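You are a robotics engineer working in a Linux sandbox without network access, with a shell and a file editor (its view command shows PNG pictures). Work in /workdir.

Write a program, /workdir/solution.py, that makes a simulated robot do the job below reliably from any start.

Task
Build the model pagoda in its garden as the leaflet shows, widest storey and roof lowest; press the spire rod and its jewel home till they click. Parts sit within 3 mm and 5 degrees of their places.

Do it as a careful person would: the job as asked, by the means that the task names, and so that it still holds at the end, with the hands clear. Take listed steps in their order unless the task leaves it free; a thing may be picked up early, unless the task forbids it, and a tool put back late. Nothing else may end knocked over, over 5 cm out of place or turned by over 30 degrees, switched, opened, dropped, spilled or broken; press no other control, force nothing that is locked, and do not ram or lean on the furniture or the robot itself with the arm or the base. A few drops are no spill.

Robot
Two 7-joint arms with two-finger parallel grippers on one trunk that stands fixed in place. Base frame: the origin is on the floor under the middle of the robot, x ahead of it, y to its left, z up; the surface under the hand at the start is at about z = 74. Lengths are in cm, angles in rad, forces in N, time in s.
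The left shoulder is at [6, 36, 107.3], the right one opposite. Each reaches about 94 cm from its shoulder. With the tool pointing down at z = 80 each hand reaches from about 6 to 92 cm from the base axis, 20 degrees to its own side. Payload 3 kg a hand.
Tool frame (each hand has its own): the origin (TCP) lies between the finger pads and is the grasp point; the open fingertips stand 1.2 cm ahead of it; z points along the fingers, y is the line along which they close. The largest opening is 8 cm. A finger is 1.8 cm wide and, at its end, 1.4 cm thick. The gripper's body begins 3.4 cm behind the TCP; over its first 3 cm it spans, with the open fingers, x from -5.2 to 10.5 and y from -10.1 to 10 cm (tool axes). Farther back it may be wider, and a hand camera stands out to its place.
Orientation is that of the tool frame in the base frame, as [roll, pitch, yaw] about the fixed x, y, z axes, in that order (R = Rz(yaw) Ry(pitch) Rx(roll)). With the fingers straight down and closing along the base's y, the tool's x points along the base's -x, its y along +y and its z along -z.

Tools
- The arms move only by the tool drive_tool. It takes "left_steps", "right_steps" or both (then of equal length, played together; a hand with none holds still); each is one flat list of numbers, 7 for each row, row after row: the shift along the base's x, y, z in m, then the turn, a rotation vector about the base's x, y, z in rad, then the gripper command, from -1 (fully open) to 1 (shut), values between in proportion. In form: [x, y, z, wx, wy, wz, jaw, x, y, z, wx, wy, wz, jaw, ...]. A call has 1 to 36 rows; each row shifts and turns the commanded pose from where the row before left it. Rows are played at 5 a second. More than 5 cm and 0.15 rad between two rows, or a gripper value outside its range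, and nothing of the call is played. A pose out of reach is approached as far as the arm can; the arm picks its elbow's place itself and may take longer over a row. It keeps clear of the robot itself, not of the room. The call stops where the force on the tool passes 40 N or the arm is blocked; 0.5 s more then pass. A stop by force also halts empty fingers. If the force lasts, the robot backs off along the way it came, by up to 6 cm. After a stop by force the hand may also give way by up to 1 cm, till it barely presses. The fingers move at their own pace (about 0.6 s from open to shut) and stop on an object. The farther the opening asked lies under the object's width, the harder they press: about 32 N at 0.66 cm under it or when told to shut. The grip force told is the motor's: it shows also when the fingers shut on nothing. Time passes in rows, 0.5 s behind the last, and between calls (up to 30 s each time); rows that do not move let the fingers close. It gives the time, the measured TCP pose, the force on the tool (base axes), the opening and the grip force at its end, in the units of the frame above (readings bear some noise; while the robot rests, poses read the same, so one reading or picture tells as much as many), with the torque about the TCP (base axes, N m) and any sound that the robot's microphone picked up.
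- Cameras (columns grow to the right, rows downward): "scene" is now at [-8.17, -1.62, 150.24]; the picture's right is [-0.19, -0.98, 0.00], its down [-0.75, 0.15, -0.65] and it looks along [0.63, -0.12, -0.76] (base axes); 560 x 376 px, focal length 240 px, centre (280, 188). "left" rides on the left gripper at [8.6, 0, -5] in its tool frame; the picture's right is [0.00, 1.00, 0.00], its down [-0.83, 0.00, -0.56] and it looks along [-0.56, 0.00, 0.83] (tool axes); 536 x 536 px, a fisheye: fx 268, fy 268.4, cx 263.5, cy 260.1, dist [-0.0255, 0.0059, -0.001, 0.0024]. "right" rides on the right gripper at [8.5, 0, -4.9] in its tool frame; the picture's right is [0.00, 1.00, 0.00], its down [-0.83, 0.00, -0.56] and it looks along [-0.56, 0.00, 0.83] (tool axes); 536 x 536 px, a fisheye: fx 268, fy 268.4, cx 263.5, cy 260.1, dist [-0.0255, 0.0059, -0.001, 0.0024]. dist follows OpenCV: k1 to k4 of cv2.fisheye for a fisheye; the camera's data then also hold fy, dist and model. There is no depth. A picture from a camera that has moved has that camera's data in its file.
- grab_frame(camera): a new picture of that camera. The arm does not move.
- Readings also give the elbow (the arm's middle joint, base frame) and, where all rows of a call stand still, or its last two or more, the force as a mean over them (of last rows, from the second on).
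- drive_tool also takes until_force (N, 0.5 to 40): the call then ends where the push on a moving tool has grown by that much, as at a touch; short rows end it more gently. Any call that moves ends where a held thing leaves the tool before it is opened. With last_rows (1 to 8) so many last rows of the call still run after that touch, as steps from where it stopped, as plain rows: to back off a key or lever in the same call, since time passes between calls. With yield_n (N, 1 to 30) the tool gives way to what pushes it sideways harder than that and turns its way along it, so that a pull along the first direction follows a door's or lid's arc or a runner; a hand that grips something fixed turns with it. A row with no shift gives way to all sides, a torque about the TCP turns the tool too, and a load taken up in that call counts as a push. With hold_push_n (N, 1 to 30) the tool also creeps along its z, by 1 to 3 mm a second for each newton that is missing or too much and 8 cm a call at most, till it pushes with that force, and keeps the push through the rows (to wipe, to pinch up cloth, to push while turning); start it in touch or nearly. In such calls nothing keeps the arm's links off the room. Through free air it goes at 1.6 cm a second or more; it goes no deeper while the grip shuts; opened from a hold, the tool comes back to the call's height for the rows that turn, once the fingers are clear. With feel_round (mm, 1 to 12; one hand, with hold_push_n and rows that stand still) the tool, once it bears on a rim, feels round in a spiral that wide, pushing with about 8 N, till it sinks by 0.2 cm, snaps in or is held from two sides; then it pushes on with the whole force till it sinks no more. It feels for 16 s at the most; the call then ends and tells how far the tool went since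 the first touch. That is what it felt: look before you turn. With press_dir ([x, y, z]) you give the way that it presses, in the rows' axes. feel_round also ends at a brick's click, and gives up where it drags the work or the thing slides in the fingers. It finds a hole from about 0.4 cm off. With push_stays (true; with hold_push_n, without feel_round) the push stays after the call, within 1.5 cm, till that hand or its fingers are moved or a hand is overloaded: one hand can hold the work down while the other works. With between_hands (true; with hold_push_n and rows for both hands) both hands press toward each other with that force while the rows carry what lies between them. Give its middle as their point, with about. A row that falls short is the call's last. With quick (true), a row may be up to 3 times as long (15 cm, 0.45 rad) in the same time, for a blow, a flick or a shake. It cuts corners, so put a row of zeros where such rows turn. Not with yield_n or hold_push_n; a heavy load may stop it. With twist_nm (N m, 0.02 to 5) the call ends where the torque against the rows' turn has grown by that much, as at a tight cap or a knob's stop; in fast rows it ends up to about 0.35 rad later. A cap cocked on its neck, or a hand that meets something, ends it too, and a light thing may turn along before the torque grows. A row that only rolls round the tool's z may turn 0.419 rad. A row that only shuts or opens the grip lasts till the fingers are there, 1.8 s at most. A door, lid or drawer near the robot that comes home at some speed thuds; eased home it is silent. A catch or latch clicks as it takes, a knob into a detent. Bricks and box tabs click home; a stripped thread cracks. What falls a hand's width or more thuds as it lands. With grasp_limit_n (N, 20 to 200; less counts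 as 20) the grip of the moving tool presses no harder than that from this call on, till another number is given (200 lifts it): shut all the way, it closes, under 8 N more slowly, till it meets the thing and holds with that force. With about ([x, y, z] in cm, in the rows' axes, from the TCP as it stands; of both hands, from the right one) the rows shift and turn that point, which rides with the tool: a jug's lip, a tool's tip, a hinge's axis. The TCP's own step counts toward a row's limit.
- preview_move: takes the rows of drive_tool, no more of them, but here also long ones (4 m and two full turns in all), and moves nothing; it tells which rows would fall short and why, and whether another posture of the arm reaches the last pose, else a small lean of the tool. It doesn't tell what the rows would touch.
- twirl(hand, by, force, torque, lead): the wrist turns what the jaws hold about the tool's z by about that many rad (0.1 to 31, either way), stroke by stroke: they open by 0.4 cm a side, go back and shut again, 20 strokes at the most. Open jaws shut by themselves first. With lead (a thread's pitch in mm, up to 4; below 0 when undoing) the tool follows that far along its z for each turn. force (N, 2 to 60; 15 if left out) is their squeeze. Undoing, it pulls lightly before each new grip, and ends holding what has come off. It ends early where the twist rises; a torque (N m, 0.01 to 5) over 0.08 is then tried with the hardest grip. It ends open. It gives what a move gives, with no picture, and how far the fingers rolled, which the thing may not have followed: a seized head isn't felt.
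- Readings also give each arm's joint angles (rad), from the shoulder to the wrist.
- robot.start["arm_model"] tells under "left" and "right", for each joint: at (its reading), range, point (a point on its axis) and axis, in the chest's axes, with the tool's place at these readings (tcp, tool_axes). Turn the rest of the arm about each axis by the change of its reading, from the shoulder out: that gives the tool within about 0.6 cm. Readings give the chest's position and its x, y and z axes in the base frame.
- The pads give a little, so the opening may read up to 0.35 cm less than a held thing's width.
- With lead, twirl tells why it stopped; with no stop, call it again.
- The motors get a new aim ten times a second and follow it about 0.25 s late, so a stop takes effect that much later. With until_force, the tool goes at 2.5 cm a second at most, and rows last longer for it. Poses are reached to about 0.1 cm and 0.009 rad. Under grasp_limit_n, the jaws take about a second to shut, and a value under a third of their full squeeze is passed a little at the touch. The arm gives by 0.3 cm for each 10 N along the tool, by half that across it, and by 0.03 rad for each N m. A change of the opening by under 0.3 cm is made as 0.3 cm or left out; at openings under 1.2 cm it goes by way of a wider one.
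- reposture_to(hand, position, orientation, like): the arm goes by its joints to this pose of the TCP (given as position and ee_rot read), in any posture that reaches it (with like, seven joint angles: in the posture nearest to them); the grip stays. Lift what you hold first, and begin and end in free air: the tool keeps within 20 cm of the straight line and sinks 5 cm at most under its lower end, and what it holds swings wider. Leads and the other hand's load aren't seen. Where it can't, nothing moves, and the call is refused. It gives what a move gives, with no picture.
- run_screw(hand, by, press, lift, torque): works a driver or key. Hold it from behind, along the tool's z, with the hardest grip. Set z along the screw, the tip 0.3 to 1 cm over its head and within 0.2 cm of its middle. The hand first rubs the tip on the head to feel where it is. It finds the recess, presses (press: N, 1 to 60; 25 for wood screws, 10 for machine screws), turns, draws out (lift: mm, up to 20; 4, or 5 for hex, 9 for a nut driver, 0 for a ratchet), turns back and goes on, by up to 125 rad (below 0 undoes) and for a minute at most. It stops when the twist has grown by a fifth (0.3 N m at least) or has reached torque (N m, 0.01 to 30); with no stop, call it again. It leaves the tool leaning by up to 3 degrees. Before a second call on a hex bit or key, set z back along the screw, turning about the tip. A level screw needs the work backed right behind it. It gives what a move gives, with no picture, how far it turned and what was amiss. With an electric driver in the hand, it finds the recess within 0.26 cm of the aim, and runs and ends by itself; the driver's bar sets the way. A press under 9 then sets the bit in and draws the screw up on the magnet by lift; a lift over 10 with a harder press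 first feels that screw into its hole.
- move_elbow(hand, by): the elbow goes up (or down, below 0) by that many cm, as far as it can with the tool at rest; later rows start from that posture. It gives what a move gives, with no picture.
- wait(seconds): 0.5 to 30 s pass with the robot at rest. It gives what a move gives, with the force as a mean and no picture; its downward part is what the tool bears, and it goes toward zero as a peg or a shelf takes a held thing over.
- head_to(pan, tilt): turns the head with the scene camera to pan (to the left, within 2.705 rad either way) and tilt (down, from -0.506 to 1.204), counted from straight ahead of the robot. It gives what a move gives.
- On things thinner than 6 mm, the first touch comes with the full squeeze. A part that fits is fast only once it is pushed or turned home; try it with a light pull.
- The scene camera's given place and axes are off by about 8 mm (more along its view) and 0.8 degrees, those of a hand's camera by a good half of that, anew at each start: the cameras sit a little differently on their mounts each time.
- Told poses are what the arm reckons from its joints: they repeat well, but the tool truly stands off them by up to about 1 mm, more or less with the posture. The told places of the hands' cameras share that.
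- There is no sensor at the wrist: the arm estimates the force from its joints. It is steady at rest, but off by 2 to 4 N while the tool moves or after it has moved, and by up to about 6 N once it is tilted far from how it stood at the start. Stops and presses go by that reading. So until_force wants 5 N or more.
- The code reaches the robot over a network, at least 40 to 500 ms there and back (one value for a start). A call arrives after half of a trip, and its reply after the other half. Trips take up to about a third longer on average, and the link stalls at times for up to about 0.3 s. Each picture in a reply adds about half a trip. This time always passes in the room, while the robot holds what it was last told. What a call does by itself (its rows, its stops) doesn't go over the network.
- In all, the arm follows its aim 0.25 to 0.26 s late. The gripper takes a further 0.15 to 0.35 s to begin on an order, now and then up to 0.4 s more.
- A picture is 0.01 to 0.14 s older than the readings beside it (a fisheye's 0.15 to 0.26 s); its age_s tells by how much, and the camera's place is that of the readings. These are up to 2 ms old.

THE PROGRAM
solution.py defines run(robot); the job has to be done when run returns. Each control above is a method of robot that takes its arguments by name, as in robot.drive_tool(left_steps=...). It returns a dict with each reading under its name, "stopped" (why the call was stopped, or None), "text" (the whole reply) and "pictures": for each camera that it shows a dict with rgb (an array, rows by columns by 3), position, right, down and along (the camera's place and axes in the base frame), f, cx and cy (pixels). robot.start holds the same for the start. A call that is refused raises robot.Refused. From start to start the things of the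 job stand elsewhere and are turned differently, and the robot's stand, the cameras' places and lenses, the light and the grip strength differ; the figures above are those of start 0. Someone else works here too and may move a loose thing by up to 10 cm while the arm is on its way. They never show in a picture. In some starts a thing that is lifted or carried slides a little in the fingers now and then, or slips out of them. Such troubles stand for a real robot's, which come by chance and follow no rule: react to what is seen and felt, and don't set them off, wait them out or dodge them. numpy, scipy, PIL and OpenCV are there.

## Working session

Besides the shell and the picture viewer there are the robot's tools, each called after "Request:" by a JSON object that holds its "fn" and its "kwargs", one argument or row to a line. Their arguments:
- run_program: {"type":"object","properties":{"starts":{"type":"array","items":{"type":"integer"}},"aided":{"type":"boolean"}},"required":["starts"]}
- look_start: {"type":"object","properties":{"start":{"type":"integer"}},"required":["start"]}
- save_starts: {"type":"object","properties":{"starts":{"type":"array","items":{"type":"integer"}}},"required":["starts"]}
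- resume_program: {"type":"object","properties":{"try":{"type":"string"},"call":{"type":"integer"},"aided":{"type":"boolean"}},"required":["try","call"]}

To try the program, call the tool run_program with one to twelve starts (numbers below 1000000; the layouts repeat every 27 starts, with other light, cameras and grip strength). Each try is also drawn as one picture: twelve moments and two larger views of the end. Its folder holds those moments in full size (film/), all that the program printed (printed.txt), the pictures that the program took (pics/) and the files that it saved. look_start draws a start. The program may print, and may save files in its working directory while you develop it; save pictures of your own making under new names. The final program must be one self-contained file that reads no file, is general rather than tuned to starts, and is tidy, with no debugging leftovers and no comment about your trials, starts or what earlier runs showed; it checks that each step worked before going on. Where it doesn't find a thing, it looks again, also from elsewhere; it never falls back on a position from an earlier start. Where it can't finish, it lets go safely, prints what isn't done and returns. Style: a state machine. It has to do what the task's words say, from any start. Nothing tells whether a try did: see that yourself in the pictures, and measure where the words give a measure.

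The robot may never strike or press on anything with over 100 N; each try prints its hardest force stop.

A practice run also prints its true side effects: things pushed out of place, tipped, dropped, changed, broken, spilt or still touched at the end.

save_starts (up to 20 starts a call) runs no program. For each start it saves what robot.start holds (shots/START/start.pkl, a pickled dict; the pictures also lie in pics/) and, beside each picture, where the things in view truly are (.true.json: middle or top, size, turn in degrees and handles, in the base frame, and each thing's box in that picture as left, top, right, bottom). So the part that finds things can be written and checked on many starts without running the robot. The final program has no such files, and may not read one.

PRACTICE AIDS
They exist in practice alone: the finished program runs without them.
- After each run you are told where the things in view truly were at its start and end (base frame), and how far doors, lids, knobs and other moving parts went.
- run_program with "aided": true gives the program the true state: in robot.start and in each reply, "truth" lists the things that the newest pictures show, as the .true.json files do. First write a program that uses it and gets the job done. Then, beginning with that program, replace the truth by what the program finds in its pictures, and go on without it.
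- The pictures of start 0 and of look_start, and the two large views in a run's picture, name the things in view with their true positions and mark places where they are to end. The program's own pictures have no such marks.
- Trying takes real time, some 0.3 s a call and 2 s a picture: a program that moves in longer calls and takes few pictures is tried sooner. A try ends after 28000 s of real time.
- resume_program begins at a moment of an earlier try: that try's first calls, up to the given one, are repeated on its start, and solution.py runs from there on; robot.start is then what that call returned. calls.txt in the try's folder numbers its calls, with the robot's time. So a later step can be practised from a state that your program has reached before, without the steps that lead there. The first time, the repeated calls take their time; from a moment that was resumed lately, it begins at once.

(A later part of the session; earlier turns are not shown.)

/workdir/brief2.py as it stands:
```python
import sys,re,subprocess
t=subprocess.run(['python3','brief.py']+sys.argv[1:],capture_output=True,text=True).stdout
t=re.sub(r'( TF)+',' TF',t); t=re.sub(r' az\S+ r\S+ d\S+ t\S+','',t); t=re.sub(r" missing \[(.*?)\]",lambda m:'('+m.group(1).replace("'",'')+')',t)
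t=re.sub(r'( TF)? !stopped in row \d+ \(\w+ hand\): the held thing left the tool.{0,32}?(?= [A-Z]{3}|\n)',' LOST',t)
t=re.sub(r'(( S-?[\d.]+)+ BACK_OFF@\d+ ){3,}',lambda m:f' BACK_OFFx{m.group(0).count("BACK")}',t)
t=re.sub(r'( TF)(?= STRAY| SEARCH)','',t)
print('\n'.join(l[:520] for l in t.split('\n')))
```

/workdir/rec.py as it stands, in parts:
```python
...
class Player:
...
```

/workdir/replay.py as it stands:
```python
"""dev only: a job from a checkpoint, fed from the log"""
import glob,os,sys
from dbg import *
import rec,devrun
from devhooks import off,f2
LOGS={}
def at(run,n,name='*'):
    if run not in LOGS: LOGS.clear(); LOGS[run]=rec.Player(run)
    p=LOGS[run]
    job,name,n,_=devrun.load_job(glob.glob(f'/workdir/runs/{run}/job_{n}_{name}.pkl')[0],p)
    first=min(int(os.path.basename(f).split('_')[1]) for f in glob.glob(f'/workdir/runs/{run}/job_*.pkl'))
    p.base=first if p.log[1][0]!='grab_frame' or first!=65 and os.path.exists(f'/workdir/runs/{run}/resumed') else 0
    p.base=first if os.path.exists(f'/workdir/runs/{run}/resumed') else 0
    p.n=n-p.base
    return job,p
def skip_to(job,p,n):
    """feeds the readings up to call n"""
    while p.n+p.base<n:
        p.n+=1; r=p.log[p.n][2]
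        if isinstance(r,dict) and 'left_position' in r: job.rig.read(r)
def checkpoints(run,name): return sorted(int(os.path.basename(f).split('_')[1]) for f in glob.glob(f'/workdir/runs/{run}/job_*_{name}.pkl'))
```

Request:
{"fn": "run_program", "kwargs": {
  "starts": [68,69,70,71,72,73,74,75,76,77,78,79]
}}

```text
start 68: the program ran to its end; ended at 1631 s after 739 calls; force stops 0; side effects: none; picture: runs/041_start68/film.png
truly, at the start (base frame, cm): widest pagoda storey middle [90.8, 15.4, 75.1], turned -172.0 degrees; widest pagoda roof middle [45.8, -43.4, 75.4], turned 52.0 degrees; wide pagoda storey middle [61.1, 34.9, 75.1], turned -85.0 degrees; wide pagoda roof middle [79.1, -16.8, 75.4], turned 11.0 degrees; middling pagoda storey middle [42.2, 5.3, 75.1], turned 34.0 degrees; middling pagoda roof middle [42.9, -18.8, 75.4], turned -120.0 degrees; narrow pagoda storey middle [59.8, 15.5, 75.1], turned -20.0 degrees; narrow pagoda roof middle [67.4, -30.3, 75.4], turned 1.0 degrees; narrowest pagoda storey middle [48.0, 37.0, 75.1], turned 121.0 degrees; narrowest pagoda roof middle [77.8, -2.5, 76.0], turned -87.0 degrees; model lantern middle [47.6, 26.4, 76.3], turned 143.0 degrees; model lantern middle [42.7, 16.2, 76.3], turned -137.0 degrees; model tree middle [66.0, 26.2, 78.1], turned 132.0 degrees; model stair middle [87.9, 28.5, 75.0], turned -168.0 degrees; spire dome middle [57.3, 22.2, 74.6], turned 80.0 degrees; ring stack middle [57.8, 9.2, 75.7], turned 171.0 degrees
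truly, at the end (base frame, cm): widest pagoda storey middle [62.4, -5.0, 77.7], turned -180.0 degrees; widest pagoda roof middle [62.4, -5.0, 79.5], turned 0.0 degrees; wide pagoda storey middle [62.4, -5.0, 81.0], turned -90.0 degrees; wide pagoda roof middle [62.3, -5.0, 82.8], turned 0.0 degrees; middling pagoda roof middle [62.3, -4.9, 86.1], turned -180.0 degrees; narrow pagoda storey middle [62.4, -5.0, 87.6], turned -90.0 degrees; narrow pagoda roof middle [62.4, -5.0, 89.4], turned 90.0 degrees; narrowest pagoda storey middle [62.4, -5.0, 90.9], turned -180.0 degrees; narrowest pagoda roof middle [62.4, -5.0, 93.3], turned -180.0 degrees; model lantern middle [54.6, -9.5, 77.1], turned 0.0 degrees; model lantern middle [54.6, -0.5, 77.1], turned 180.0 degrees; model tree middle [64.3, 3.4, 78.8], turned 90.0 degrees; model stair middle [57.0, -5.0, 75.6], turned -90.0 degrees; ring stack middle [62.4, -5.0, 98.2], turned -141.0 degrees
built 18 tries 000000000000000000 cpu 268 real 2599

start 69: the program ran to its end; ended at 1647 s after 733 calls; force stops 0; side effects: none; picture: runs/041_start69/film.png
truly, at the start (base frame, cm): widest pagoda storey middle [47.9, 12.5, 75.1], turned 44.0 degrees; widest pagoda roof middle [49.6, -64.6, 75.4], turned -24.0 degrees; wide pagoda storey middle [45.3, -6.5, 75.1], turned -58.0 degrees; wide pagoda roof middle [78.4, -47.6, 75.4], turned 70.0 degrees; middling pagoda storey middle [85.8, 9.0, 75.1], turned 88.0 degrees; middling pagoda roof middle [42.6, -38.6, 75.4], turned -92.0 degrees; narrow pagoda storey middle [83.8, -9.7, 75.1], turned 59.0 degrees; narrow pagoda roof middle [77.4, -65.0, 75.4], turned -89.0 degrees; narrowest pagoda storey middle [60.2, -7.2, 75.1], turned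 -109.0 degrees; narrowest pagoda roof middle [78.4, -33.4, 76.0], turned -5.0 degrees; model lantern middle [81.6, 2.6, 76.3], turned -9.0 degrees; model lantern middle [56.0, 1.8, 76.3], turned -46.0 degrees; model tree middle [69.2, -0.5, 78.1], turned -58.0 degrees; model stair middle [65.9, 7.6, 75.0], turned -123.0 degrees; spire dome middle [41.4, -27.6, 74.6], turned -164.0 degrees; ring stack middle [83.4, -21.5, 75.7], turned 158.0 degrees
truly, at the end (base frame, cm): widest pagoda roof middle [62.4, -25.0, 79.5], turned 0.0 degrees; wide pagoda roof middle [62.4, -24.9, 82.8], turned 90.0 degrees; middling pagoda storey middle [62.4, -24.9, 84.3], turned 90.0 degrees; middling pagoda roof middle [62.4, -24.9, 86.1], turned -90.0 degrees; narrow pagoda storey middle [62.4, -24.9, 87.6], turned 90.0 degrees; narrow pagoda roof middle [62.4, -24.9, 89.4], turned 90.0 degrees; narrowest pagoda storey middle [62.4, -24.9, 90.9], turned 0.0 degrees; narrowest pagoda roof middle [62.4, -25.0, 93.3], turned -90.0 degrees; model lantern middle [54.6, -29.5, 77.1], turned -90.0 degrees; model lantern middle [54.5, -20.5, 77.1], turned 0.0 degrees; model tree middle [64.2, -16.6, 78.8], turned -90.0 degrees; model stair middle [56.9, -24.9, 75.6], turned -90.0 degrees; spire dome middle [62.4, -24.9, 95.9], turned 59.0 degrees; ring stack middle [62.3, -25.0, 98.2], turned -37.0 degrees; spire jewel middle [62.4, -25.0, 101.3], turned 158.0 degrees
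built 18 tries 100000000000010000 cpu 292 real 2732

start 70: the program ran to its end; ended at 1372 s after 711 calls; force stops 0; side effects: none; picture: runs/041_start70/film.png
truly, at the start (base frame, cm): widest pagoda storey middle [88.4, 8.2, 75.1], turned -104.0 degrees; widest pagoda roof middle [57.3, -55.1, 75.4], turned 88.0 degrees; wide pagoda storey middle [63.8, 1.4, 75.1], turned 16.0 degrees; wide pagoda roof middle [60.7, -40.3, 75.4], turned 5.0 degrees; middling pagoda storey middle [36.4, 14.4, 75.1], turned 9.0 degrees; middling pagoda roof middle [47.4, -37.8, 75.4], turned 1.0 degrees; narrow pagoda storey middle [61.6, 17.5, 75.1], turned 148.0 degrees; narrow pagoda roof middle [78.4, -50.7, 75.4], turned -98.0 degrees; narrowest pagoda storey middle [76.7, 28.8, 75.1], turned -40.0 degrees; narrowest pagoda roof middle [80.0, -25.9, 76.0], turned -11.0 degrees; model lantern middle [65.4, 11.4, 76.3], turned -11.0 degrees; model lantern middle [77.7, -11.5, 76.3], turned -79.0 degrees; model tree middle [56.3, 2.3, 78.1], turned 34.0 degrees; model stair middle [60.1, 9.9, 75.0], turned -51.0 degrees; spire dome middle [44.6, -11.9, 74.6], turned -30.0 degrees; ring stack middle [54.5, 9.6, 75.7], turned 126.0 degrees
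truly, at the end (base frame, cm): widest pagoda roof middle [62.5, -15.0, 79.5], turned 90.0 degrees; wide pagoda roof middle [62.4, -14.9, 82.8], turned 180.0 degrees; middling pagoda storey middle [62.4, -14.9, 84.3], turned -90.0 degrees; middling pagoda roof middle [62.4, -15.0, 86.1], turned 0.0 degrees; narrow pagoda storey middle [62.4, -15.0, 87.6], turned 90.0 degrees; narrow pagoda roof middle [62.4, -15.0, 89.4], turned 0.0 degrees; narrowest pagoda storey middle [62.4, -15.0, 90.9], turned -90.0 degrees; narrowest pagoda roof middle [62.4, -14.9, 93.3], turned -90.0 degrees; model lantern middle [54.7, -10.5, 77.1], turned 0.0 degrees; model lantern middle [54.7, -19.5, 77.1], turned -179.0 degrees; model tree middle [64.4, -6.6, 78.8], turned 0.0 degrees; model stair middle [57.2, -14.4, 76.6], turned -89.0 degrees; ring stack middle [62.4, -15.0, 98.2], turned 71.0 degrees
built 18 tries 000000000100000000 cpu 262 real 2395

start 71: the program ran to its end; ended at 1372 s after 718 calls; force stops 0; side effects: none; picture: runs/041_start71/film.png
truly, at the start (base frame, cm): widest pagoda storey middle [69.9, 34.5, 75.1], turned -54.0 degrees; widest pagoda roof middle [57.5, -50.9, 75.4], turned -11.0 degrees; wide pagoda storey middle [82.5, -3.6, 75.1], turned -113.0 degrees; wide pagoda roof middle [79.8, -31.1, 75.4], turned -30.0 degrees; middling pagoda storey middle [81.3, 36.7, 75.1], turned -97.0 degrees; middling pagoda roof middle [42.9, -22.2, 75.4], turned 109.0 degrees; narrow pagoda storey middle [50.3, 9.6, 75.1], turned -110.0 degrees; narrow pagoda roof middle [74.9, -48.4, 75.4], turned 31.0 degrees; narrowest pagoda storey middle [73.1, -4.9, 75.1], turned -38.0 degrees; narrowest pagoda roof middle [75.2, -16.1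, 76.0], turned -86.0 degrees; model lantern middle [57.0, 26.9, 76.3], turned -14.0 degrees; model lantern middle [61.7, 38.3, 76.3], turned -176.0 degrees; model tree middle [86.5, 20.0, 78.1], turned 80.0 degrees; model stair middle [50.1, 34.2, 75.0], turned 38.0 degrees; spire dome middle [63.5, -31.9, 74.6], turned 103.0 degrees; ring stack middle [58.2, 7.9, 75.7], turned 55.0 degrees
truly, at the end (base frame, cm): widest pagoda roof middle [62.5, -10.0, 79.5], turned 90.0 degrees; wide pagoda storey middle [62.5, -10.0, 81.0], turned 0.0 degrees; wide pagoda roof middle [62.5, -10.0, 82.8], turned 0.0 degrees; middling pagoda storey middle [62.5, -10.0, 84.3], turned -90.0 degrees; middling pagoda roof middle [62.5, -10.0, 86.1], turned 180.0 degrees; narrow pagoda storey middle [62.5, -10.0, 87.6], turned -90.0 degrees; narrow pagoda roof middle [62.5, -10.0, 89.4], turned 90.0 degrees; narrowest pagoda storey middle [62.6, -10.0, 90.9], turned 89.0 degrees; narrowest pagoda roof middle [62.6, -10.0, 93.3], turned 179.0 degrees; model lantern middle [54.7, -14.5, 77.1], turned -90.0 degrees; model lantern middle [54.7, -5.5, 77.1], turned -91.0 degrees; model tree middle [64.4, -1.6, 78.8], turned -90.0 degrees; model stair middle [57.0, -10.0, 75.6], turned -90.0 degrees; ring stack middle [62.6, -10.0, 98.2], turned -127.0 degrees
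built 18 tries 000000000000000000 cpu 252 real 2344

start 72: the program ran to its end; ended at 1419 s after 702 calls; force stops 0; side effects: none; picture: runs/041_start72/film.png
truly, at the start (base frame, cm): widest pagoda storey middle [57.8, 13.7, 75.1], turned -156.0 degrees; widest pagoda roof middle [46.8, -56.3, 75.4], turned -28.0 degrees; wide pagoda storey middle [47.7, 6.4, 75.1], turned 175.0 degrees; wide pagoda roof middle [70.4, -41.7, 75.4], turned -86.0 degrees; middling pagoda storey middle [57.3, 25.8, 75.1], turned -148.0 degrees; middling pagoda roof middle [46.0, -39.3, 75.4], turned -1.0 degrees; narrow pagoda storey middle [38.3, 7.3, 75.1], turned 163.0 degrees; narrow pagoda roof middle [62.2, -56.3, 75.4], turned 84.0 degrees; narrowest pagoda storey middle [86.5, 15.8, 75.1], turned -143.0 degrees; narrowest pagoda roof middle [81.5, -22.6, 76.0], turned -171.0 degrees; model lantern middle [83.7, -3.3, 76.3], turned 33.0 degrees; model lantern middle [81.4, -10.1, 76.3], turned 85.0 degrees; model tree middle [44.4, -4.4, 78.1], turned 177.0 degrees; model stair middle [68.6, 17.9, 75.0], turned -117.0 degrees; spire dome middle [48.3, -12.3, 74.6], turned 88.0 degrees; ring stack middle [45.2, -17.4, 75.7], turned -121.0 degrees
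truly, at the end (base frame, cm): widest pagoda roof middle [62.4, -19.9, 79.5], turned 90.0 degrees; wide pagoda roof middle [62.5, -19.9, 82.8], turned 0.0 degrees; middling pagoda storey middle [62.5, -19.9, 84.3], turned 0.0 degrees; middling pagoda roof middle [62.5, -19.9, 86.1], turned 90.0 degrees; narrow pagoda storey middle [62.5, -19.9, 87.6], turned -180.0 degrees; narrow pagoda roof middle [62.5, -19.9, 89.4], turned 90.0 degrees; narrowest pagoda storey middle [62.5, -19.9, 90.9], turned -180.0 degrees; narrowest pagoda roof middle [62.5, -19.9, 93.3], turned -180.0 degrees; model lantern middle [54.6, -24.4, 77.1], turned 180.0 degrees; model lantern middle [54.6, -15.4, 77.1], turned -91.0 degrees; model tree middle [64.4, -11.6, 78.8], turned -179.0 degrees; model stair middle [57.0, -19.9, 75.6], turned -90.0 degrees; ring stack middle [62.5, -19.9, 98.2], turned 50.0 degrees
built 18 tries 000000000000000000 cpu 251 real 2392

start 73: the program ran to its end; ended at 1434 s after 734 calls; force stops 0; side effects: none; picture: runs/041_start73/film.png
truly, at the start (base frame, cm): widest pagoda storey middle [64.2, 26.6, 75.1], turned 137.0 degrees; widest pagoda roof middle [41.6, -50.4, 75.4], turned 127.0 degrees; wide pagoda storey middle [43.5, -23.4, 75.1], turned 51.0 degrees; wide pagoda roof middle [69.7, -35.8, 75.4], turned 25.0 degrees; middling pagoda storey middle [62.2, 14.1, 75.1], turned 175.0 degrees; middling pagoda roof middle [46.7, -34.4, 75.4], turned 97.0 degrees; narrow pagoda storey middle [45.9, -9.1, 75.1], turned 85.0 degrees; narrow pagoda roof middle [73.4, -51.8, 75.4], turned -84.0 degrees; narrowest pagoda storey middle [50.9, 3.9, 75.1], turned 42.0 degrees; narrowest pagoda roof middle [76.7,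 -16.2, 76.0], turned -25.0 degrees; model lantern middle [60.2, 4.4, 76.3], turned -171.0 degrees; model lantern middle [45.1, -2.6, 76.3], turned -162.0 degrees; model tree middle [39.7, -6.1, 78.1], turned -32.0 degrees; model stair middle [81.8, 0.5, 75.0], turned -109.0 degrees; spire dome middle [56.2, -34.1, 74.6], turned 33.0 degrees; ring stack middle [77.9, 15.9, 75.7], turned -9.0 degrees
truly, at the end (base frame, cm): widest pagoda roof middle [62.5, -15.0, 79.5], turned 180.0 degrees; wide pagoda storey middle [62.5, -15.0, 81.0], turned 180.0 degrees; wide pagoda roof middle [62.5, -15.0, 82.8], turned 179.0 degrees; middling pagoda storey middle [62.4, -15.0, 84.3], turned -91.0 degrees; middling pagoda roof middle [62.5, -15.0, 86.1], turned 179.0 degrees; narrow pagoda storey middle [62.5, -15.0, 87.6], turned 89.0 degrees; narrow pagoda roof middle [62.5, -15.0, 89.4], turned -1.0 degrees; narrowest pagoda storey middle [62.5, -15.0, 90.9], turned 89.0 degrees; narrowest pagoda roof middle [62.4, -14.9, 93.3], turned -91.0 degrees; model lantern middle [54.6, -19.5, 77.1], turned 179.0 degrees; model lantern middle [54.7, -10.5, 77.1], turned 180.0 degrees; model tree middle [64.4, -6.6, 78.8], turned -90.0 degrees; model stair middle [57.0, -15.0, 75.6], turned -90.0 degrees; ring stack middle [62.4, -15.0, 98.2], turned 161.0 degrees
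built 18 tries 000000000000000000 cpu 266 real 2494

start 74: the program ran to its end; ended at 1416 s after 727 calls; force stops 0; side effects: none; picture: runs/041_start74/film.png
truly, at the start (base frame, cm): widest pagoda storey middle [41.1, 1.2, 75.1], turned 61.0 degrees; widest pagoda roof middle [64.3, -53.4, 75.4], turned -171.0 degrees; wide pagoda storey middle [44.7, -16.3, 75.1], turned 20.0 degrees; wide pagoda roof middle [80.1, -31.3, 75.4], turned -75.0 degrees; middling pagoda storey middle [40.4, 22.0, 75.1], turned 66.0 degrees; middling pagoda roof middle [52.1, -34.9, 75.4], turned 80.0 degrees; narrow pagoda storey middle [49.6, 3.6, 75.1], turned -57.0 degrees; narrow pagoda roof middle [80.1, -46.0, 75.4], turned 1.0 degrees; narrowest pagoda storey middle [84.0, 0.0, 75.1], turned 34.0 degrees; narrowest pagoda roof middle [77.5, -16.4, 76.0], turned 26.0 degrees; model lantern middle [66.8, 12.6, 76.3], turned -64.0 degrees; model lantern middle [82.8, 17.1, 76.3], turned 140.0 degrees; model tree middle [67.4, 19.5, 78.1], turned -16.0 degrees; model stair middle [58.8, 19.9, 75.0], turned -87.0 degrees; spire dome middle [42.1, -9.0, 74.6], turned -100.0 degrees; ring stack middle [75.7, -7.7, 75.7], turned 17.0 degrees
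truly, at the end (base frame, cm): widest pagoda roof middle [62.4, -15.0, 79.5], turned -180.0 degrees; wide pagoda storey middle [62.4, -15.0, 81.0], turned -90.0 degrees; wide pagoda roof middle [62.4, -14.9, 82.8], turned -90.0 degrees; middling pagoda storey middle [62.5, -14.9, 84.3], turned 0.0 degrees; middling pagoda roof middle [62.5, -14.9, 86.1], turned 0.0 degrees; narrow pagoda storey middle [62.5, -15.0, 87.6], turned -90.0 degrees; narrow pagoda roof middle [62.5, -14.9, 89.4], turned -180.0 degrees; narrowest pagoda storey middle [62.5, -14.9, 90.9], turned -180.0 degrees; narrowest pagoda roof middle [62.4, -14.9, 93.3], turned -180.0 degrees; model lantern middle [54.5, -10.5, 77.1], turned -90.0 degrees; model lantern middle [54.6, -19.5, 77.1], turned 90.0 degrees; model tree middle [64.2, -6.6, 78.8], turned 1.0 degrees; model stair middle [56.9, -15.0, 75.6], turned -90.0 degrees; ring stack middle [62.4, -15.0, 98.2], turned 76.0 degrees
built 18 tries 000000000000000000 cpu 274 real 2433

start 75: the program ran to its end; ended at 1516 s after 730 calls; force stops 0; side effects: none; picture: runs/041_start75/film.png
truly, at the start (base frame, cm): widest pagoda storey middle [41.6, -7.7, 75.1], turned -90.0 degrees; widest pagoda roof middle [53.5, -55.0, 75.4], turned 45.0 degrees; wide pagoda storey middle [40.6, -16.3, 75.1], turned 17.0 degrees; wide pagoda roof middle [70.6, -42.6, 75.4], turned 161.0 degrees; middling pagoda storey middle [44.9, 9.6, 75.1], turned -62.0 degrees; middling pagoda roof middle [52.4, -35.8, 75.4], turned 21.0 degrees; narrow pagoda storey middle [67.0, 1.0, 75.1], turned -109.0 degrees; narrow pagoda roof middle [69.4, -60.6, 75.4], turned 175.0 degrees; narrowest pagoda storey middle [52.7, 20.4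, 75.1], turned -14.0 degrees; narrowest pagoda roof middle [79.1, -23.3, 76.0], turned -91.0 degrees; model lantern middle [45.8, 2.4, 76.3], turned 156.0 degrees; model lantern middle [84.7, -9.1, 76.3], turned -105.0 degrees; model tree middle [81.5, -1.2, 78.1], turned -142.0 degrees; model stair middle [70.2, 29.3, 75.0], turned -169.0 degrees; spire dome middle [61.0, 5.2, 74.6], turned 18.0 degrees; ring stack middle [64.8, 8.6, 75.7], turned 97.0 degrees
truly, at the end (base frame, cm): widest pagoda roof middle [62.4, -14.9, 79.5], turned 0.0 degrees; wide pagoda roof middle [62.4, -14.9, 82.8], turned 90.0 degrees; middling pagoda storey middle [62.4, -14.9, 84.3], turned -90.0 degrees; middling pagoda roof middle [62.4, -14.9, 86.1], turned 0.0 degrees; narrow pagoda storey middle [62.4, -14.9, 87.6], turned -179.0 degrees; narrow pagoda roof middle [62.4, -14.9, 89.4], turned 1.0 degrees; narrowest pagoda storey middle [62.4, -14.9, 90.9], turned -89.0 degrees; narrowest pagoda roof middle [62.4, -14.9, 93.3], turned -179.0 degrees; model lantern middle [54.7, -10.4, 77.1], turned 90.0 degrees; model lantern middle [54.6, -19.4, 77.1], turned 90.0 degrees; model tree middle [64.4, -6.6, 78.8], turned 0.0 degrees; model stair middle [57.0, -14.9, 75.6], turned -90.0 degrees; ring stack middle [62.4, -14.9, 98.2], turned -22.0 degrees
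built 18 tries 000000000110000000 cpu 287 real 2550

start 76: the program ran to its end; ended at 1840 s after 823 calls; force stops 0; side effects: none; picture: runs/041_start76/film.png
truly, at the start (base frame, cm): widest pagoda storey middle [63.3, -2.3, 75.1], turned 27.0 degrees; widest pagoda roof middle [40.3, -43.1, 75.4], turned 5.0 degrees; wide pagoda storey middle [48.5, 19.0, 75.1], turned 99.0 degrees; wide pagoda roof middle [74.3, -41.0, 75.4], turned -93.0 degrees; middling pagoda storey middle [48.8, -4.1, 75.1], turned 167.0 degrees; middling pagoda roof middle [57.2, -41.4, 75.4], turned 60.0 degrees; narrow pagoda storey middle [64.3, 11.2, 75.1], turned -26.0 degrees; narrow pagoda roof middle [64.7, -61.5, 75.4], turned 124.0 degrees; narrowest pagoda storey middle [82.6, -3.6, 75.1], turned -90.0 degrees; narrowest pagoda roof middle [75.4, -27.9, 76.0], turned 169.0 degrees; model lantern middle [84.7, 19.5, 76.3], turned -26.0 degrees; model lantern middle [83.8, -11.6, 76.3], turned -94.0 degrees; model tree middle [57.7, 12.6, 78.1], turned 110.0 degrees; model stair middle [49.3, 2.3, 75.0], turned 87.0 degrees; spire dome middle [79.5, -12.0, 74.6], turned -159.0 degrees; ring stack middle [72.3, -15.1, 75.7], turned -66.0 degrees
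truly, at the end (base frame, cm): widest pagoda roof middle [62.4, -20.0, 79.5], turned 0.0 degrees; wide pagoda roof middle [62.4, -20.0, 82.8], turned -90.0 degrees; middling pagoda storey middle [62.4, -19.9, 84.3], turned 180.0 degrees; middling pagoda roof middle [62.4, -19.9, 86.1], turned 90.0 degrees; narrow pagoda storey middle [62.4, -19.9, 87.6], turned 90.0 degrees; narrow pagoda roof middle [62.5, -19.9, 89.4], turned -90.0 degrees; narrowest pagoda storey middle [62.5, -19.9, 90.9], turned -90.0 degrees; narrowest pagoda roof middle [62.4, -19.9, 93.3], turned 180.0 degrees; model lantern middle [54.6, -15.5, 77.1], turned 0.0 degrees; model lantern middle [54.7, -24.5, 77.1], turned -90.0 degrees; model tree middle [64.4, -11.6, 78.8], turned 88.0 degrees; model stair middle [57.0, -20.0, 75.6], turned -90.0 degrees; ring stack middle [62.4, -19.9, 98.2], turned 158.0 degrees
built 18 tries 200000000200000120 cpu 320 real 2921

start 77: the program ran to its end; ended at 1568 s after 776 calls; force stops 0; side effects: none; picture: runs/041_start77/film.png
truly, at the start (base frame, cm): widest pagoda storey middle [69.4, 8.8, 75.1], turned 6.0 degrees; widest pagoda roof middle [56.8, -56.8, 75.4], turned 101.0 degrees; wide pagoda storey middle [61.9, -3.3, 75.1], turned 35.0 degrees; wide pagoda roof middle [69.2, -41.2, 75.4], turned -87.0 degrees; middling pagoda storey middle [68.7, 27.6, 75.1], turned -155.0 degrees; middling pagoda roof middle [42.6, -32.7, 75.4], turned -164.0 degrees; narrow pagoda storey middle [86.4, -3.3, 75.1], turned 115.0 degrees; narrow pagoda roof middle [77.5, -58.8, 75.4], turned 7.0 degrees; narrowest pagoda storey middle [42.6, -0.8, 75.1], turned -12.0 degrees; narrowest pagoda roof middle [82.0, -27.5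, 76.0], turned -102.0 degrees; model lantern middle [86.9, -10.8, 76.3], turned -34.0 degrees; model lantern middle [49.5, 20.3, 76.3], turned -140.0 degrees; model tree middle [83.9, 23.4, 78.1], turned 116.0 degrees; model stair middle [59.7, 7.0, 75.0], turned -31.0 degrees; spire dome middle [80.6, -15.5, 74.6], turned 130.0 degrees; ring stack middle [84.8, 5.4, 75.7], turned 141.0 degrees
truly, at the end (base frame, cm): widest pagoda storey middle [67.4, -20.0, 77.7], turned 90.0 degrees; widest pagoda roof middle [67.4, -20.0, 79.5], turned 180.0 degrees; wide pagoda storey middle [67.4, -20.0, 81.0], turned 90.0 degrees; wide pagoda roof middle [67.5, -20.0, 82.8], turned 0.0 degrees; middling pagoda storey middle [67.5, -19.9, 84.3], turned 90.0 degrees; middling pagoda roof middle [67.5, -19.9, 86.1], turned 90.0 degrees; narrow pagoda storey middle [67.5, -19.9, 87.6], turned 0.0 degrees; narrow pagoda roof middle [67.5, -19.9, 89.4], turned 0.0 degrees; narrowest pagoda storey middle [67.5, -19.9, 90.9], turned -90.0 degrees; narrowest pagoda roof middle [67.5, -19.9, 93.3], turned 180.0 degrees; model lantern middle [59.6, -24.5, 77.1], turned -90.0 degrees; model lantern middle [59.6, -15.5, 77.1], turned 180.0 degrees; model tree middle [69.3, -11.6, 78.8], turned 178.0 degrees; model stair middle [62.0, -20.0, 75.6], turned -90.0 degrees; spire dome middle [67.5, -19.9, 95.9], turned -43.0 degrees; ring stack middle [67.5, -19.9, 98.2], turned 157.0 degrees
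built 18 tries 200000000001000000 cpu 297 real 2648

start 78: the program ran to its end; ended at 1679 s after 714 calls; force stops 0; side effects: none; picture: runs/041_start78/film.png
truly, at the start (base frame, cm): widest pagoda storey middle [48.1, -5.0, 75.1], turned -113.0 degrees; widest pagoda roof middle [45.5, -60.5, 75.4], turned -78.0 degrees; wide pagoda storey middle [45.8, -37.2, 75.1], turned -57.0 degrees; wide pagoda roof middle [75.0, -48.1, 75.4], turned -166.0 degrees; middling pagoda storey middle [63.7, -3.3, 75.1], turned 155.0 degrees; middling pagoda roof middle [59.2, -47.6, 75.4], turned -88.0 degrees; narrow pagoda storey middle [82.9, -13.5, 75.1], turned -118.0 degrees; narrow pagoda roof middle [62.5, -64.3, 75.4], turned 124.0 degrees; narrowest pagoda storey middle [81.2, 6.2, 75.1], turned 86.0 degrees; narrowest pagoda roof middle [74.3, -23.6, 76.0], turned -93.0 degrees; model lantern middle [66.8, 9.7, 76.3], turned 91.0 degrees; model lantern middle [48.6, 10.8, 76.3], turned -54.0 degrees; model tree middle [83.5, -21.3, 78.1], turned 90.0 degrees; model stair middle [84.8, -5.5, 75.0], turned 24.0 degrees; spire dome middle [48.6, -11.9, 74.6], turned -77.0 degrees; ring stack middle [60.7, 13.0, 75.7], turned 92.0 degrees
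truly, at the end (base frame, cm): widest pagoda roof middle [62.4, -25.0, 79.5], turned 0.0 degrees; wide pagoda roof middle [62.4, -25.0, 82.8], turned -90.0 degrees; middling pagoda storey middle [62.4, -25.0, 84.3], turned -90.0 degrees; middling pagoda roof middle [62.4, -25.0, 86.1], turned 0.0 degrees; narrow pagoda storey middle [62.3, -25.0, 87.6], turned 0.0 degrees; narrow pagoda roof middle [62.4, -25.0, 89.4], turned -89.0 degrees; narrowest pagoda storey middle [62.3, -25.0, 90.9], turned 1.0 degrees; narrowest pagoda roof middle [62.3, -25.0, 93.3], turned -179.0 degrees; model lantern middle [54.6, -20.5, 77.1], turned 90.0 degrees; model lantern middle [54.6, -29.5, 77.1], turned 0.0 degrees; model tree middle [64.3, -16.6, 78.8], turned 179.0 degrees; model stair middle [57.0, -25.0, 75.6], turned -90.0 degrees; spire dome middle [62.4, -25.0, 95.9], turned 26.0 degrees; ring stack middle [62.3, -25.1, 98.2], turned 164.0 degrees
built 18 tries 100000000000000000 cpu 291 real 2605

start 79: the program ran to its end; ended at 824 s after 381 calls; force stops 0; side effects: none; picture: runs/041_start79/film.png
truly, at the start (base frame, cm): widest pagoda storey middle [60.2, 12.1, 75.1], turned -109.0 degrees; widest pagoda roof middle [51.8, -52.5, 75.4], turned -95.0 degrees; wide pagoda storey middle [44.4, 13.2, 75.1], turned 171.0 degrees; wide pagoda roof middle [75.7, -43.0, 75.4], turned 66.0 degrees; middling pagoda storey middle [61.9, 22.2, 75.1], turned -75.0 degrees; middling pagoda roof middle [52.0, -39.4, 75.4], turned -179.0 degrees; narrow pagoda storey middle [83.9, 14.5, 75.1], turned 171.0 degrees; narrow pagoda roof middle [77.5, -63.8, 75.4], turned -62.0 degrees; narrowest pagoda storey middle [42.6, -7.3, 75.1],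 turned -66.0 degrees; narrowest pagoda roof middle [75.1, -27.7, 76.0], turned 177.0 degrees; model lantern middle [82.2, 24.2, 76.3], turned -110.0 degrees; model lantern middle [74.5, -15.2, 76.3], turned -59.0 degrees; model tree middle [50.1, -0.3, 78.1], turned -151.0 degrees; model stair middle [44.8, 2.7, 75.0], turned 91.0 degrees; spire dome middle [80.8, 6.1, 74.6], turned 72.0 degrees; ring stack middle [45.3, -26.1, 75.7], turned 110.0 degrees
truly, at the end (base frame, cm): widest pagoda storey middle [37.9, 2.3, 75.1], turned 180.0 degrees; widest pagoda roof middle [51.8, -52.5, 75.4], turned -95.0 degrees; wide pagoda storey middle [44.4, 13.2, 75.1], turned 171.0 degrees; wide pagoda roof middle [75.7, -43.0, 75.4], turned 66.0 degrees; middling pagoda storey middle [61.9, 22.2, 75.1], turned -75.0 degrees; middling pagoda roof middle [52.0, -39.4, 75.4], turned -179.0 degrees; narrow pagoda storey middle [83.9, 14.5, 75.1], turned 171.0 degrees; narrow pagoda roof middle [77.5, -63.8, 75.4], turned -62.0 degrees; narrowest pagoda storey middle [42.6, -7.3, 75.1], turned -66.0 degrees; narrowest pagoda roof middle [75.1, -27.7, 76.0], turned 177.0 degrees; model lantern middle [82.2, 24.2, 76.3], turned -110.0 degrees; model lantern middle [74.5, -15.2, 76.3], turned -59.0 degrees; model tree middle [64.4, -11.6, 78.8], turned 180.0 degrees; model stair middle [57.1, -19.7, 76.1], turned -90.0 degrees; spire dome middle [80.8, 6.1, 74.6], turned 72.0 degrees; ring stack middle [45.3, -26.1, 75.7], turned 110.0 degrees
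Not done: stair, lantern, lantern, widest storey, widest roof, wide storey, wide roof, middling storey, middling roof, narrow storey, narrow roof, narrowest storey, narrowest roof, rod, dome, ring stack, jewel
built 1 tries 280000000000000000 cpu 293 real 1363
```

```bash
cd /workdir; for s in 70; do echo S$s; awk '/=== .*stair/{f=1} /=== .*lantern/{f=0} f' runs/041_start$s/trace.txt | cut -c1-190; grep INSPECT runs/041_start$s/trace.txt; done; echo S79; awk '/=== .*stair/{f=1} f' runs/041_start79/trace.txt | cut -c1-170 | head -90
```

```text
S70
[119] t224 cpu75 approach === stair l c1.0 w3.0 t0/0 y38/0 at 60.0 9.9 75.0
[124] t234 cpu76 grasp q0.84 at 60.12 9.98 74.96
[127] t241 cpu76 lift 
[128] t243 cpu76 carry open 2.93 F36.7 spin0.00 yaw38
   [130] travel failed left calls 2 57 -15 79 stopped in row 14 (left hand): the held thing left the tool; the commanded pose is now the measured one
[132] t249 cpu76 recover 
[134] t253 cpu76 verify 
[136] t253 cpu77 choose miss -0.01 -0.01 -0.02 1d ax -0.01 -0.01 q0.41
   INSPECT tree n2 q0.50 0.7d 0.07 
   INSPECT lantern n2 q0.61 0.6d 0.02 
   INSPECT lantern n2 q0.60 0.2d 0.03 
S79
[104] t194 cpu52 approach === stair r c1.0 w3.0 t0/0 y-179/0 at 44.9 2.7 75.0
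[110] t208 cpu53 grasp q0.75 at 44.69 2.76 74.96
[113] t215 cpu53 lift 
[114] t217 cpu53 carry open 1.96 F0.1 spin0.00 yaw-179
[116] t219 cpu53 recover 
[119] t223 cpu54 choose 
[119] t223 cpu55 approach === stair r c1.0 w3.0 t0/0 y-152/0 at 45.5 2.4 75.0
[122] t229 cpu55 grasp q0.90 at 45.44 2.41 74.96
[125] t235 cpu55 lift 
[126] t237 cpu55 carry open 2.96 F25.6 spin0.00 yaw-152
   [128] travel failed right calls 2 57 -20 79 stopped in row 36 (right hand): the held thing left the tool; the commanded pose is now the measured one
[130] t248 cpu55 recover 
[132] t251 cpu55 verify 
[140] t258 cpu57 choose miss 0.17 0.08 -0.10 2d ax 0.17 0.08 q0.36
[140] t258 cpu57 search missing ['stair']
   [151] travel failed right calls 0 35 -20 90 
   [151] travel failed right calls 0 37 -23 90 
   [170] travel failed left calls 0 67 -19 88 
   [170] travel failed left calls 0 68 -21 88 
   [170] travel failed left calls 0 68 -17 88 
   [170] travel failed left calls 0 70 -21 88 
   [170] travel failed left calls 0 70 -17 88 
   [170] travel failed left calls 0 72 -19 88 
   [173] travel failed left calls 0 68 -21 88 
   [173] travel failed left calls 0 70 -21 88 
   [173] travel failed left calls 0 67 -20 88 
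   [173] travel failed left calls 0 72 -19 88 
   [173] travel failed left calls 0 67 -17 88 
   [173] travel failed left calls 0 70 -17 88 
   [173] travel failed left calls 0 67 -24 93 
   [173] travel failed left calls 0 72 -24 93 
   [173] travel failed left calls 0 64 -21 93 
   [173] travel failed left calls 0 75 -19 93 
   [176] travel failed left calls 0 68 -17 88 
   [176] travel failed left calls 0 67 -18 88 
   [176] travel failed left calls 0 70 -17 88 
   [176] travel failed left calls 0 67 -21 88 
   [176] travel failed left calls 0 72 -19 88 
   [176] travel failed left calls 0 70 -21 88 
[179] t322 cpu67 choose miss 0.01 -0.03 -0.08 0d ax 0.01 -0.03 q0.34
[179] t322 cpu69 approach === VIA stair l c8.6 w3.6 t31/42 y-30/58 at 63.3 8.5 75.1
[182] t331 cpu69 grasp q0.57 at 63.28 8.55 75.10
[185] t337 cpu70 recover 
[188] t341 cpu70 choose 
[188] t341 cpu70 search missing ['stair']
   [188] travel failed left calls 0 65 4 90 
   [191] travel failed left calls 0 61 10 88 
[200] t363 cpu73 choose 
[200] t363 cpu89 approach === VIA widest storey r c0.5 w5.8 t0/0 y166/90 at 59.8 12.5 75.1
[205] t393 cpu90 grasp q0.90 at 59.53 12.60 75.05
[208] t399 cpu90 lift 
[209] t401 cpu90 carry open 5.74 F25.6 spin0.00 yaw76
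[211] t406 cpu90 set_down 
   [212] creep ok miss 0.00 -0.01 0.10 F -0.9 -1.0 1.0 T 0.20 -0.11 0.26  
[215] t412 cpu90 choose 
[215] t412 cpu99 approach === VIA stair r c4.0 w3.0 t22/50 y166/166 at 60.9 11.7 75.1
[218] t428 cpu100 choose 
[218] t428 cpu100 search missing ['stair']
   [239] travel failed left calls 0 83 6 90 
[263] t542 cpu152 choose 
[263] t542 cpu156 approach === VIA stair l c4.0 w3.5 t23/23 y170/5 at 90.7 27.3 74.7
[266] t552 cpu157 choose 
[266] t552 cpu157 search missing ['stair']
   [269] travel failed left calls 0 87 33 88 
   [269] travel failed left calls 0 87 31 88 
   [269] travel failed left calls 0 88 35 88 
   [269] travel failed left calls 0 90 30 88 
   [269] travel failed left calls 0 91 34 88 
   [269] travel failed left calls 0 92 32 88 
   [272] travel failed left calls 0 88 30 88 
   [272] travel failed left calls 0 90 30 88 
   [272] travel failed left calls 0 87 32 88 
   [272] travel failed left calls 0 92 32 88 
   [272] travel failed left calls 0 88 35 88 
   [272] travel failed left calls 0 91 34 88 
   [275] travel failed left calls 0 89 35 88 
   [275] travel failed left calls 0 87 34 88 
   [275] travel failed left calls 0 91 34 88 
   [275] travel failed left calls 0 87 31 88 
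   [275] travel failed left calls 0 92 32 88 
   [275] travel failed left calls 0 90 30 88 
   [275] travel failed left calls 0 89 38 93 
   STRAY@278 stair 88 36 79 -> 87.4 36.6 77.4 96d q0.43
   [306] travel failed left calls 0 67 -18 88 
   [306] travel failed left calls 0 67 -20 88 
   [306] travel failed left calls 0 68 -16 88 
   [306] travel failed left calls 0 69 -21 88 
   [306] travel failed left calls 0 71 -16 88 
   [306] travel failed left calls 0 72 -19 88 
   [309] travel failed left calls 0 68 -20 88 
```

```bash
cd /workdir && python3 brief2.py 041_start68 041_start69 041_start70 041_start71 041_start72 041_start73 041_start74 041_start75 041_start76 041_start77 041_start78 | cut -c1-400
```

```text
##### 041_start68  SEARCH@68(wide roof)
77 t158 VIA stair l c2.2 t15/15 at 87.8 28.2 75.0
165 t372 lantern r c0.0 t0/0 at 42.6 16.1 76.4 S0.80 S0.79 BACK_OFF@187  | miss -0.03 -0.02 0.04 0d ax -0.03 -0.02 q0.72
686 t1514 jewel l c3.7 t8/83 at 82.9 13.9 74.8 S0.26 SNAP PRESS@712  | miss 0.10 -0.03 0.19 1d ax -0.03 -0.04 q0.76 STRAY@736 tree 64 3 79 -> 64.3 3.4 78.9 1d q0.50 INSPECT tree n2 q0.48 0.8d 0.04 INSPECT lantern n2 q0.66 1.0d 0.04 INSPECT lantern n2 q0.65 0.4d 0.03 FINISH@736 
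##### 041_start69  TF
62 t114 VIA jewel r c1.7 t0/0 at 46.5 -17.4 74.8 SEARCH@67(jewel)
513 t1105 narrowest roof r c0.0 t0/0 at 78.3 -33.6 76.0 LOST RECOVER@524 
633 t1381 VIA ring stack r c4.1 t37/37 at 83.3 -21.6 75.7
677 t1513 jewel r c3.3 t0/90 at 42.5 -12.0 74.8 S0.31 PRESS@702  S-0.17 SNAP | miss -0.07 0.03 0.16 0d ax 0.03 -0.05 q0.67 STRAY@731 tree 64 -17 79 -> 64.4 -16.6 78.9 0d q0.49 INSPECT tree n2 q0.48 0.1d 0.01 INSPECT lantern n2 q0.69 0.1d 0.04 INSPECT lantern n2 q0.71 0.2d 0.03 FINISH@731 
##### 041_start70 
68 t97 VIA jewel r c2.7 t0/0 at 75.6 -15.7 74.8
119 t224 stair l c1.0 t0/0 at 60.0 9.9 75.0 LOST RECOVER@132  | miss -0.01 -0.01 -0.02 1d ax -0.01 -0.01 q0.41
370 t687 middling roof r c0.2 t0/0 at 47.3 -37.9 75.5 LOST RECOVER@381 
656 t1252 jewel r c3.3 t0/90 at 45.3 2.1 74.8 S0.35 SNAP PRESS@683  | miss -0.08 0.04 0.14 1d ax 0.03 -0.06 q0.72 STRAY@708 tree 64 -7 79 -> 64.4 -6.6 79.0 1d q0.52 INSPECT tree n2 q0.50 0.7d 0.07 INSPECT lantern n2 q0.61 0.6d 0.02 INSPECT lantern n2 q0.60 0.2d 0.03 FINISH@708 
##### 041_start71 
133 t240 lantern l c0.0 t0/0 at 61.7 38.2 76.4 S0.81 S0.77 BACK_OFF@156  | miss -0.00 -0.01 0.03 0d ax 0.01 -0.00 q0.67
662 t1253 jewel l c3.9 t11/79 at 83.2 9.6 74.8 S0.25 SNAP PRESS@688  | miss 0.01 -0.04 0.17 0d ax 0.05 -0.05 q0.78 STRAY@715 tree 64 -2 79 -> 64.4 -1.7 79.1 3d q0.45 INSPECT tree n2 q0.45 0.3d 0.06 INSPECT lantern n2 q0.69 0.8d 0.03 INSPECT lantern n2 q0.68 0.1d 0.02 FINISH@715 
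##### 041_start72  TF
648 t1294 jewel r c3.3 t0/90 at 60.4 1.7 74.8 S0.32 SNAP PRESS@674  | miss -0.01 0.02 0.13 0d ax 0.06 -0.00 q0.66 STRAY@699 tree 64 -12 79 -> 64.4 -11.5 78.9 0d q0.57 INSPECT tree n2 q0.56 0.4d 0.02 INSPECT lantern n2 q0.73 0.5d 0.04 INSPECT lantern n2 q0.66 0.4d 0.03 FINISH@699 
##### 041_start73 
68 t100 VIA jewel r c1.8 t0/0 at 77.4 -7.1 74.8
186 t355 lantern l c0.0 t0/0 at 60.1 4.4 76.4 S0.78 S0.75 BACK_OFF@213  | miss 0.02 0.02 0.01 0d ax 0.02 0.02 q0.74
676 t1303 jewel r c3.2 t0/90 at 50.5 17.3 74.8 S0.18 SNAP PRESS@705  S0.15 | miss -0.01 0.00 0.15 1d ax 0.00 -0.01 q0.71 STRAY@732 tree 64 -7 79 -> 64.4 -6.7 78.9 0d q0.56 INSPECT tree n2 q0.54 0.1d 0.02 INSPECT lantern n2 q0.71 0.6d 0.03 INSPECT lantern n2 q0.67 0.3d 0.02 FINISH@732 
##### 041_start74 
67 t94 VIA narrowest storey r c2.7 t22/22 at 84.0 -0.1 75.1
85 t166 VIA ring stack r c0.0 t0/0 at 75.6 -7.7 75.7
671 t1306 jewel r c3.3 t0/90 at 66.8 -34.0 74.8 SNAP PRESS@699  S0.18 | miss 0.01 0.02 0.16 1d ax -0.02 0.03 q0.65 TF INSPECT tree n2 q0.59 0.3d 0.03 INSPECT lantern n2 q0.66 0.2d 0.05 INSPECT lantern n2 q0.69 0.5d 0.04 FINISH@724 
##### 041_start75  SEARCH@68(middling roof)
77 t146 VIA jewel r c3.2 t0/0 at 84.3 -31.6 74.8 S0.07
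160 t355 lantern r c0.0 t0/0 at 45.9 2.5 76.4 S0.82 | miss -0.10 -0.01 0.20 0d ax -0.10 -0.01 q0.51
399 t800 middling roof r c0.0 t0/0 at 52.4 -35.8 75.4
433 t864 narrow storey l c1.5 t0/0 at 67.1 0.9 75.1 S0.99 RECOVER@440 
613 t1238 dome l c2.3 t0/0 at 61.1 5.3 74.6 | miss -0.01 -0.03 0.03 1d ax 0.01 -0.02 q0.44
681 t1404 jewel r c4.0 t8/98 at 40.3 -45.0 74.8 S0.21 SNAP PRESS@702  S0.20 | miss 0.04 -0.08 0.19 1d ax 0.02 -0.04 q0.69 STRAY@727 tree 64 -7 79 -> 64.4 -6.6 78.9 0d q0.50 INSPECT tree n2 q0.50 0.1d 0.03 INSPECT lantern n2 q0.67 0.6d 0.04 INSPECT lantern n2 q0.61 0.6d 0.03 FINISH@727 
##### 041_start76  TF
65 t114 VIA dome r c2.5 t8/8 at 79.4 -12.1 74.6
82 t185 VIA dome r c2.4 t0/0 at 47.9 -57.3 74.5 S0.51
95 t226 VIA ring stack r c0.0 t0/0 at 72.3 -15.1 75.7
108 t280 VIA jewel l c2.1 t0/0 at 79.2 5.5 74.8
124 t334 tree l c0.0 t0/0 at 57.5 12.7 78.1
433 t978 middling roof r c0.0 t0/0 at 57.3 -41.3 75.4 LOST RECOVER@444 
447 t1003 middling roof r c0.0 t0/0 at 57.2 -41.3 75.4 RECOVER@456 
623 t1383 rod r c0.0 t0/0 at 73.7 -0.9 77.8 S0.30 PRESS@646  S0.15 SNAP S0.16 | miss -0.08 -0.01 0.15 2d ax 0.18 0.01 q0.70
658 t1463 dome l c1.6 t7/7 at 42.4 -27.0 75.0 RECOVER@666 
703 t1580 ring stack r c0.4 t0/0 at 47.9 -59.9 75.7 LOST RECOVER@714  SEARCH@717(ring stack)
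720 t1614 ring stack r c0.5 t0/0 at 54.3 -41.5 75.7 LOST RECOVER@731 
769 t1717 jewel r c4.4 t0/90 at 42.9 -14.3 74.8 S0.22 SNAP PRESS@794  S0.21 | miss 0.02 -0.00 0.15 1d ax 0.02 -0.03 q0.69 TF INSPECT tree n2 q0.57 0.3d 0.05 INSPECT lantern n2 q0.60 0.5d 0.03 INSPECT lantern n2 q0.63 0.3d 0.04 FINISH@820 
##### 041_start77  SEARCH@63(middling roof)
71 t130 VIA lantern r c1.4 t23/23 at 86.8 -10.8 76.4
84 t166 VIA narrow storey r c4.7 t30/30 at 86.4 -3.2 75.0
97 t198 VIA dome r c1.9 t0/0 at 80.5 -15.4 74.6 S0.09
111 t244 VIA jewel l c2.8 t15/15 at 84.9 9.5 74.8 S2.82 RECOVER@118 
121 t271 VIA jewel l c3.7 t15/15 at 85.0 9.5 74.8
203 t456 lantern r c0.0 t0/0 at 49.6 20.3 76.4 S0.79 S0.78 BACK_OFF@227  | miss -0.02 -0.02 0.02 0d ax -0.02 -0.02 q0.70
504 t1012 narrow roof r c0.0 t0/0 at 77.5 -58.7 75.4 RECOVER@513 
722 t1455 jewel l c3.6 t0/90 at 60.4 17.7 74.8 S0.29 PRESS@748  SNAP | miss -0.00 -0.00 0.19 0d ax 0.08 0.07 q0.74 TF INSPECT tree n2 q0.71 0.2d 0.05 INSPECT lantern n2 q0.61 0.5d 0.03 INSPECT lantern n2 q0.59 0.8d 0.05 FINISH@773 
##### 041_start78  TF
59 t111 VIA stair r c2.6 t22/22 at 84.7 -5.6 75.0
75 t181 VIA jewel r c5.5 t30/30 at 84.5 -0.5 74.8 LOST RECOVER@86 
187 t468 lantern r c0.0 t0/0 at 48.6 10.7 76.4 S0.78 S0.79 BACK_OFF@212  | miss -0.01 0.03 0.01 1d ax -0.03 -0.01 q0.71
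227 t549 widest storey r c0.5 t0/0 at 48.1 -5.0 75.0 S0.77 S0.76 BACK_OFF@252  | miss -0.03 0.01 -0.05 0d ax -0.03 0.01 q0.71
661 t1542 jewel r c4.7 t30/60 at 63.2 -10.8 74.8 S0.20 SNAP PRESS@684  S0.20 | miss 0.02 -0.05 0.19 0d ax -0.03 0.04 q0.71 TF INSPECT tree n2 q0.59 0.4d 0.06 INSPECT lantern n2 q0.67 0.8d 0.01 INSPECT lantern n2 q0.68 0.1d 0.02 FINISH@712 
```

```bash
cd /workdir && export PYTHONPATH=$PYTHONPATH:. && cat v/show.py; cat > v/i5.py <<'EOF'
import rec,sys,glob,numpy as np
for run in sorted(glob.glob('runs/036_*')+glob.glob('runs/041_*')):
    p=rec.Player(run[5:])
    for i,(n,k,r) in enumerate(p.log):
        if isinstance(r,dict) and 'left the tool' in str(r.get('stopped')):
            side='left' if 'left_steps' in k else 'right'; rows=np.reshape(k[side+'_steps'],(-1,7)); row=int(r['stopped'].split('row ')[1].split()[0])
            print(run[5:],i,side,f'row {row}/{len(rows)}',r[side+'_position'],'left',(rows[row:,:3].sum(0)*100).round(1),'step',(rows[row-1,:3]*100).round(1),r.get('heard'))
EOF
python3 v/i5.py; ls runs/041_start70/j_13*.png runs/041_start79/j_1*.png
```

```text
"""run:call[:x,y,z,half] ... crops of raw views with the known bodies"""
from replay import *
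def view_at(run,n):
    cps=[c for c in checkpoints(run,'*') if c<n]
    job,p=at(run,cps[-1]); skip_to(job,p,n-1); name,kw,r=p.log[n-p.base]; assert name=='grab_frame',(n,name)
    return job,job.rig.look(job.rig.arms[kw['camera']=='left'])
if __name__=='__main__':
  ims=[]
  for a in sys.argv[1:]:
    run,n,*rest=a.split(':'); n=int(n)
    if not run[0].isdigit() or '_' not in run: run=sorted(glob.glob(f'runs/*_start{run}'))[-1][5:]
    while at(run,checkpoints(run,'*')[0])[1].log[n][0]!='grab_frame': n+=1
    job,v=view_at(run,n); crop=None
    if rest and rest[0]!='n':
        *c,h=map(float,rest[0].split(',')); sh=Shape(); sh.solid(0,box_corners([-h]*3,[h]*3)); crop=[Body(Kind('',sh.finish(),0,1),frame(c))]
    ims.append(draw(v,[] if rest and rest[-1]=='n' else job.scene.bodies,(),380,crop,a+f' {n}',pad=0))
  sheet(ims,'v/a.png',min(4,len(ims)))
036_start55 115 right row 10/22 [52.83, 10.18, 81.41] left [  3.7 -22.   -2.2] step [ 0.6 -3.4  0. ] None
036_start55 702 right row 6/36 [75.83, -30.75, 93.01] left [-12.9  15.2   8.3] step [0.  0.  2.7] thud
036_start63 152 left row 36/36 [50.63, 9.98, 83.58] left [0. 0. 0.] step [-0.6 -0.   0. ] None
036_start63 510 right row 7/25 [78.53, -60.75, 94.11] left [-16.1  35.7  -1.1] step [0. 0. 0.] thud
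041_start69 522 right row 14/27 [72.63, -30.52, 99.06] left [-9.2  4.8 -1.8] step [-1.2  0.6  0. ] thud
041_start70 130 left row 14/17 [57.07, -15.1, 80.96] left [ 0.   0.  -1.1] step [ 0.  -0.  -1.1] None
041_start70 379 right row 4/19 [47.34, -37.85, 88.78] left [15.2 22.8 -0.4] step [0.  0.  1.4] None
041_start76 442 right row 3/18 [57.2, -41.33, 86.84] left [ 5.3 21.4  1. ] step [0.  0.  2.9] None
041_start76 454 right row 5/7 [57.07, -41.21, 80.23] left [-0.   0.   0.4] step [-0.   0.   0.9] None
041_start76 712 right row 19/30 [55.88, -38.06, 105.27] left [ 6.2 16.9 -0.9] step [1.1 3.1 0. ] thud
041_start76 729 right row 6/24 [54.4, -41.54, 93.26] left [ 8.2 21.6  8.7] step [0.  0.  2.7] thud
041_start77 511 right row 5/7 [77.48, -58.76, 80.45] left [-0.   0.   0.4] step [-0.   0.   0.9] None
041_start78 84 right row 29/36 [61.64, -12.95, 86.74] left [-6.8 -3.7  0. ] step [-1.  -0.5  0. ] thud
041_start79 114 right row 7/7 [44.74, 2.6, 80.77] left [0. 0. 0.] step [0. 0. 0.] None
041_start79 128 right row 36/36 [57.27, -19.89, 81.37] left [0. 0. 0.] step [0. 0. 0.] None
runs/041_start70/j_136.png
runs/041_start79/j_134.png
runs/041_start79/j_140.png
```

```bash
cd /workdir && export PYTHONPATH=$PYTHONPATH:. && python3 v/show.py 041_start70:135:57,-15,76,3.5:n 041_start70:136:57,-15,76,3.5:n 041_start70:704:57,-15,76,3.5:n 041_start70:707:57,-15,76,3.5:n 041_start79:133:57,-20,76,3.5:n 041_start79:134:57,-20,76,3.5:n 041_start79:136:57,-20,76,3.5:n 041_start79:139:57,-20,76,3.5:n
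```

```text
(no output)
```

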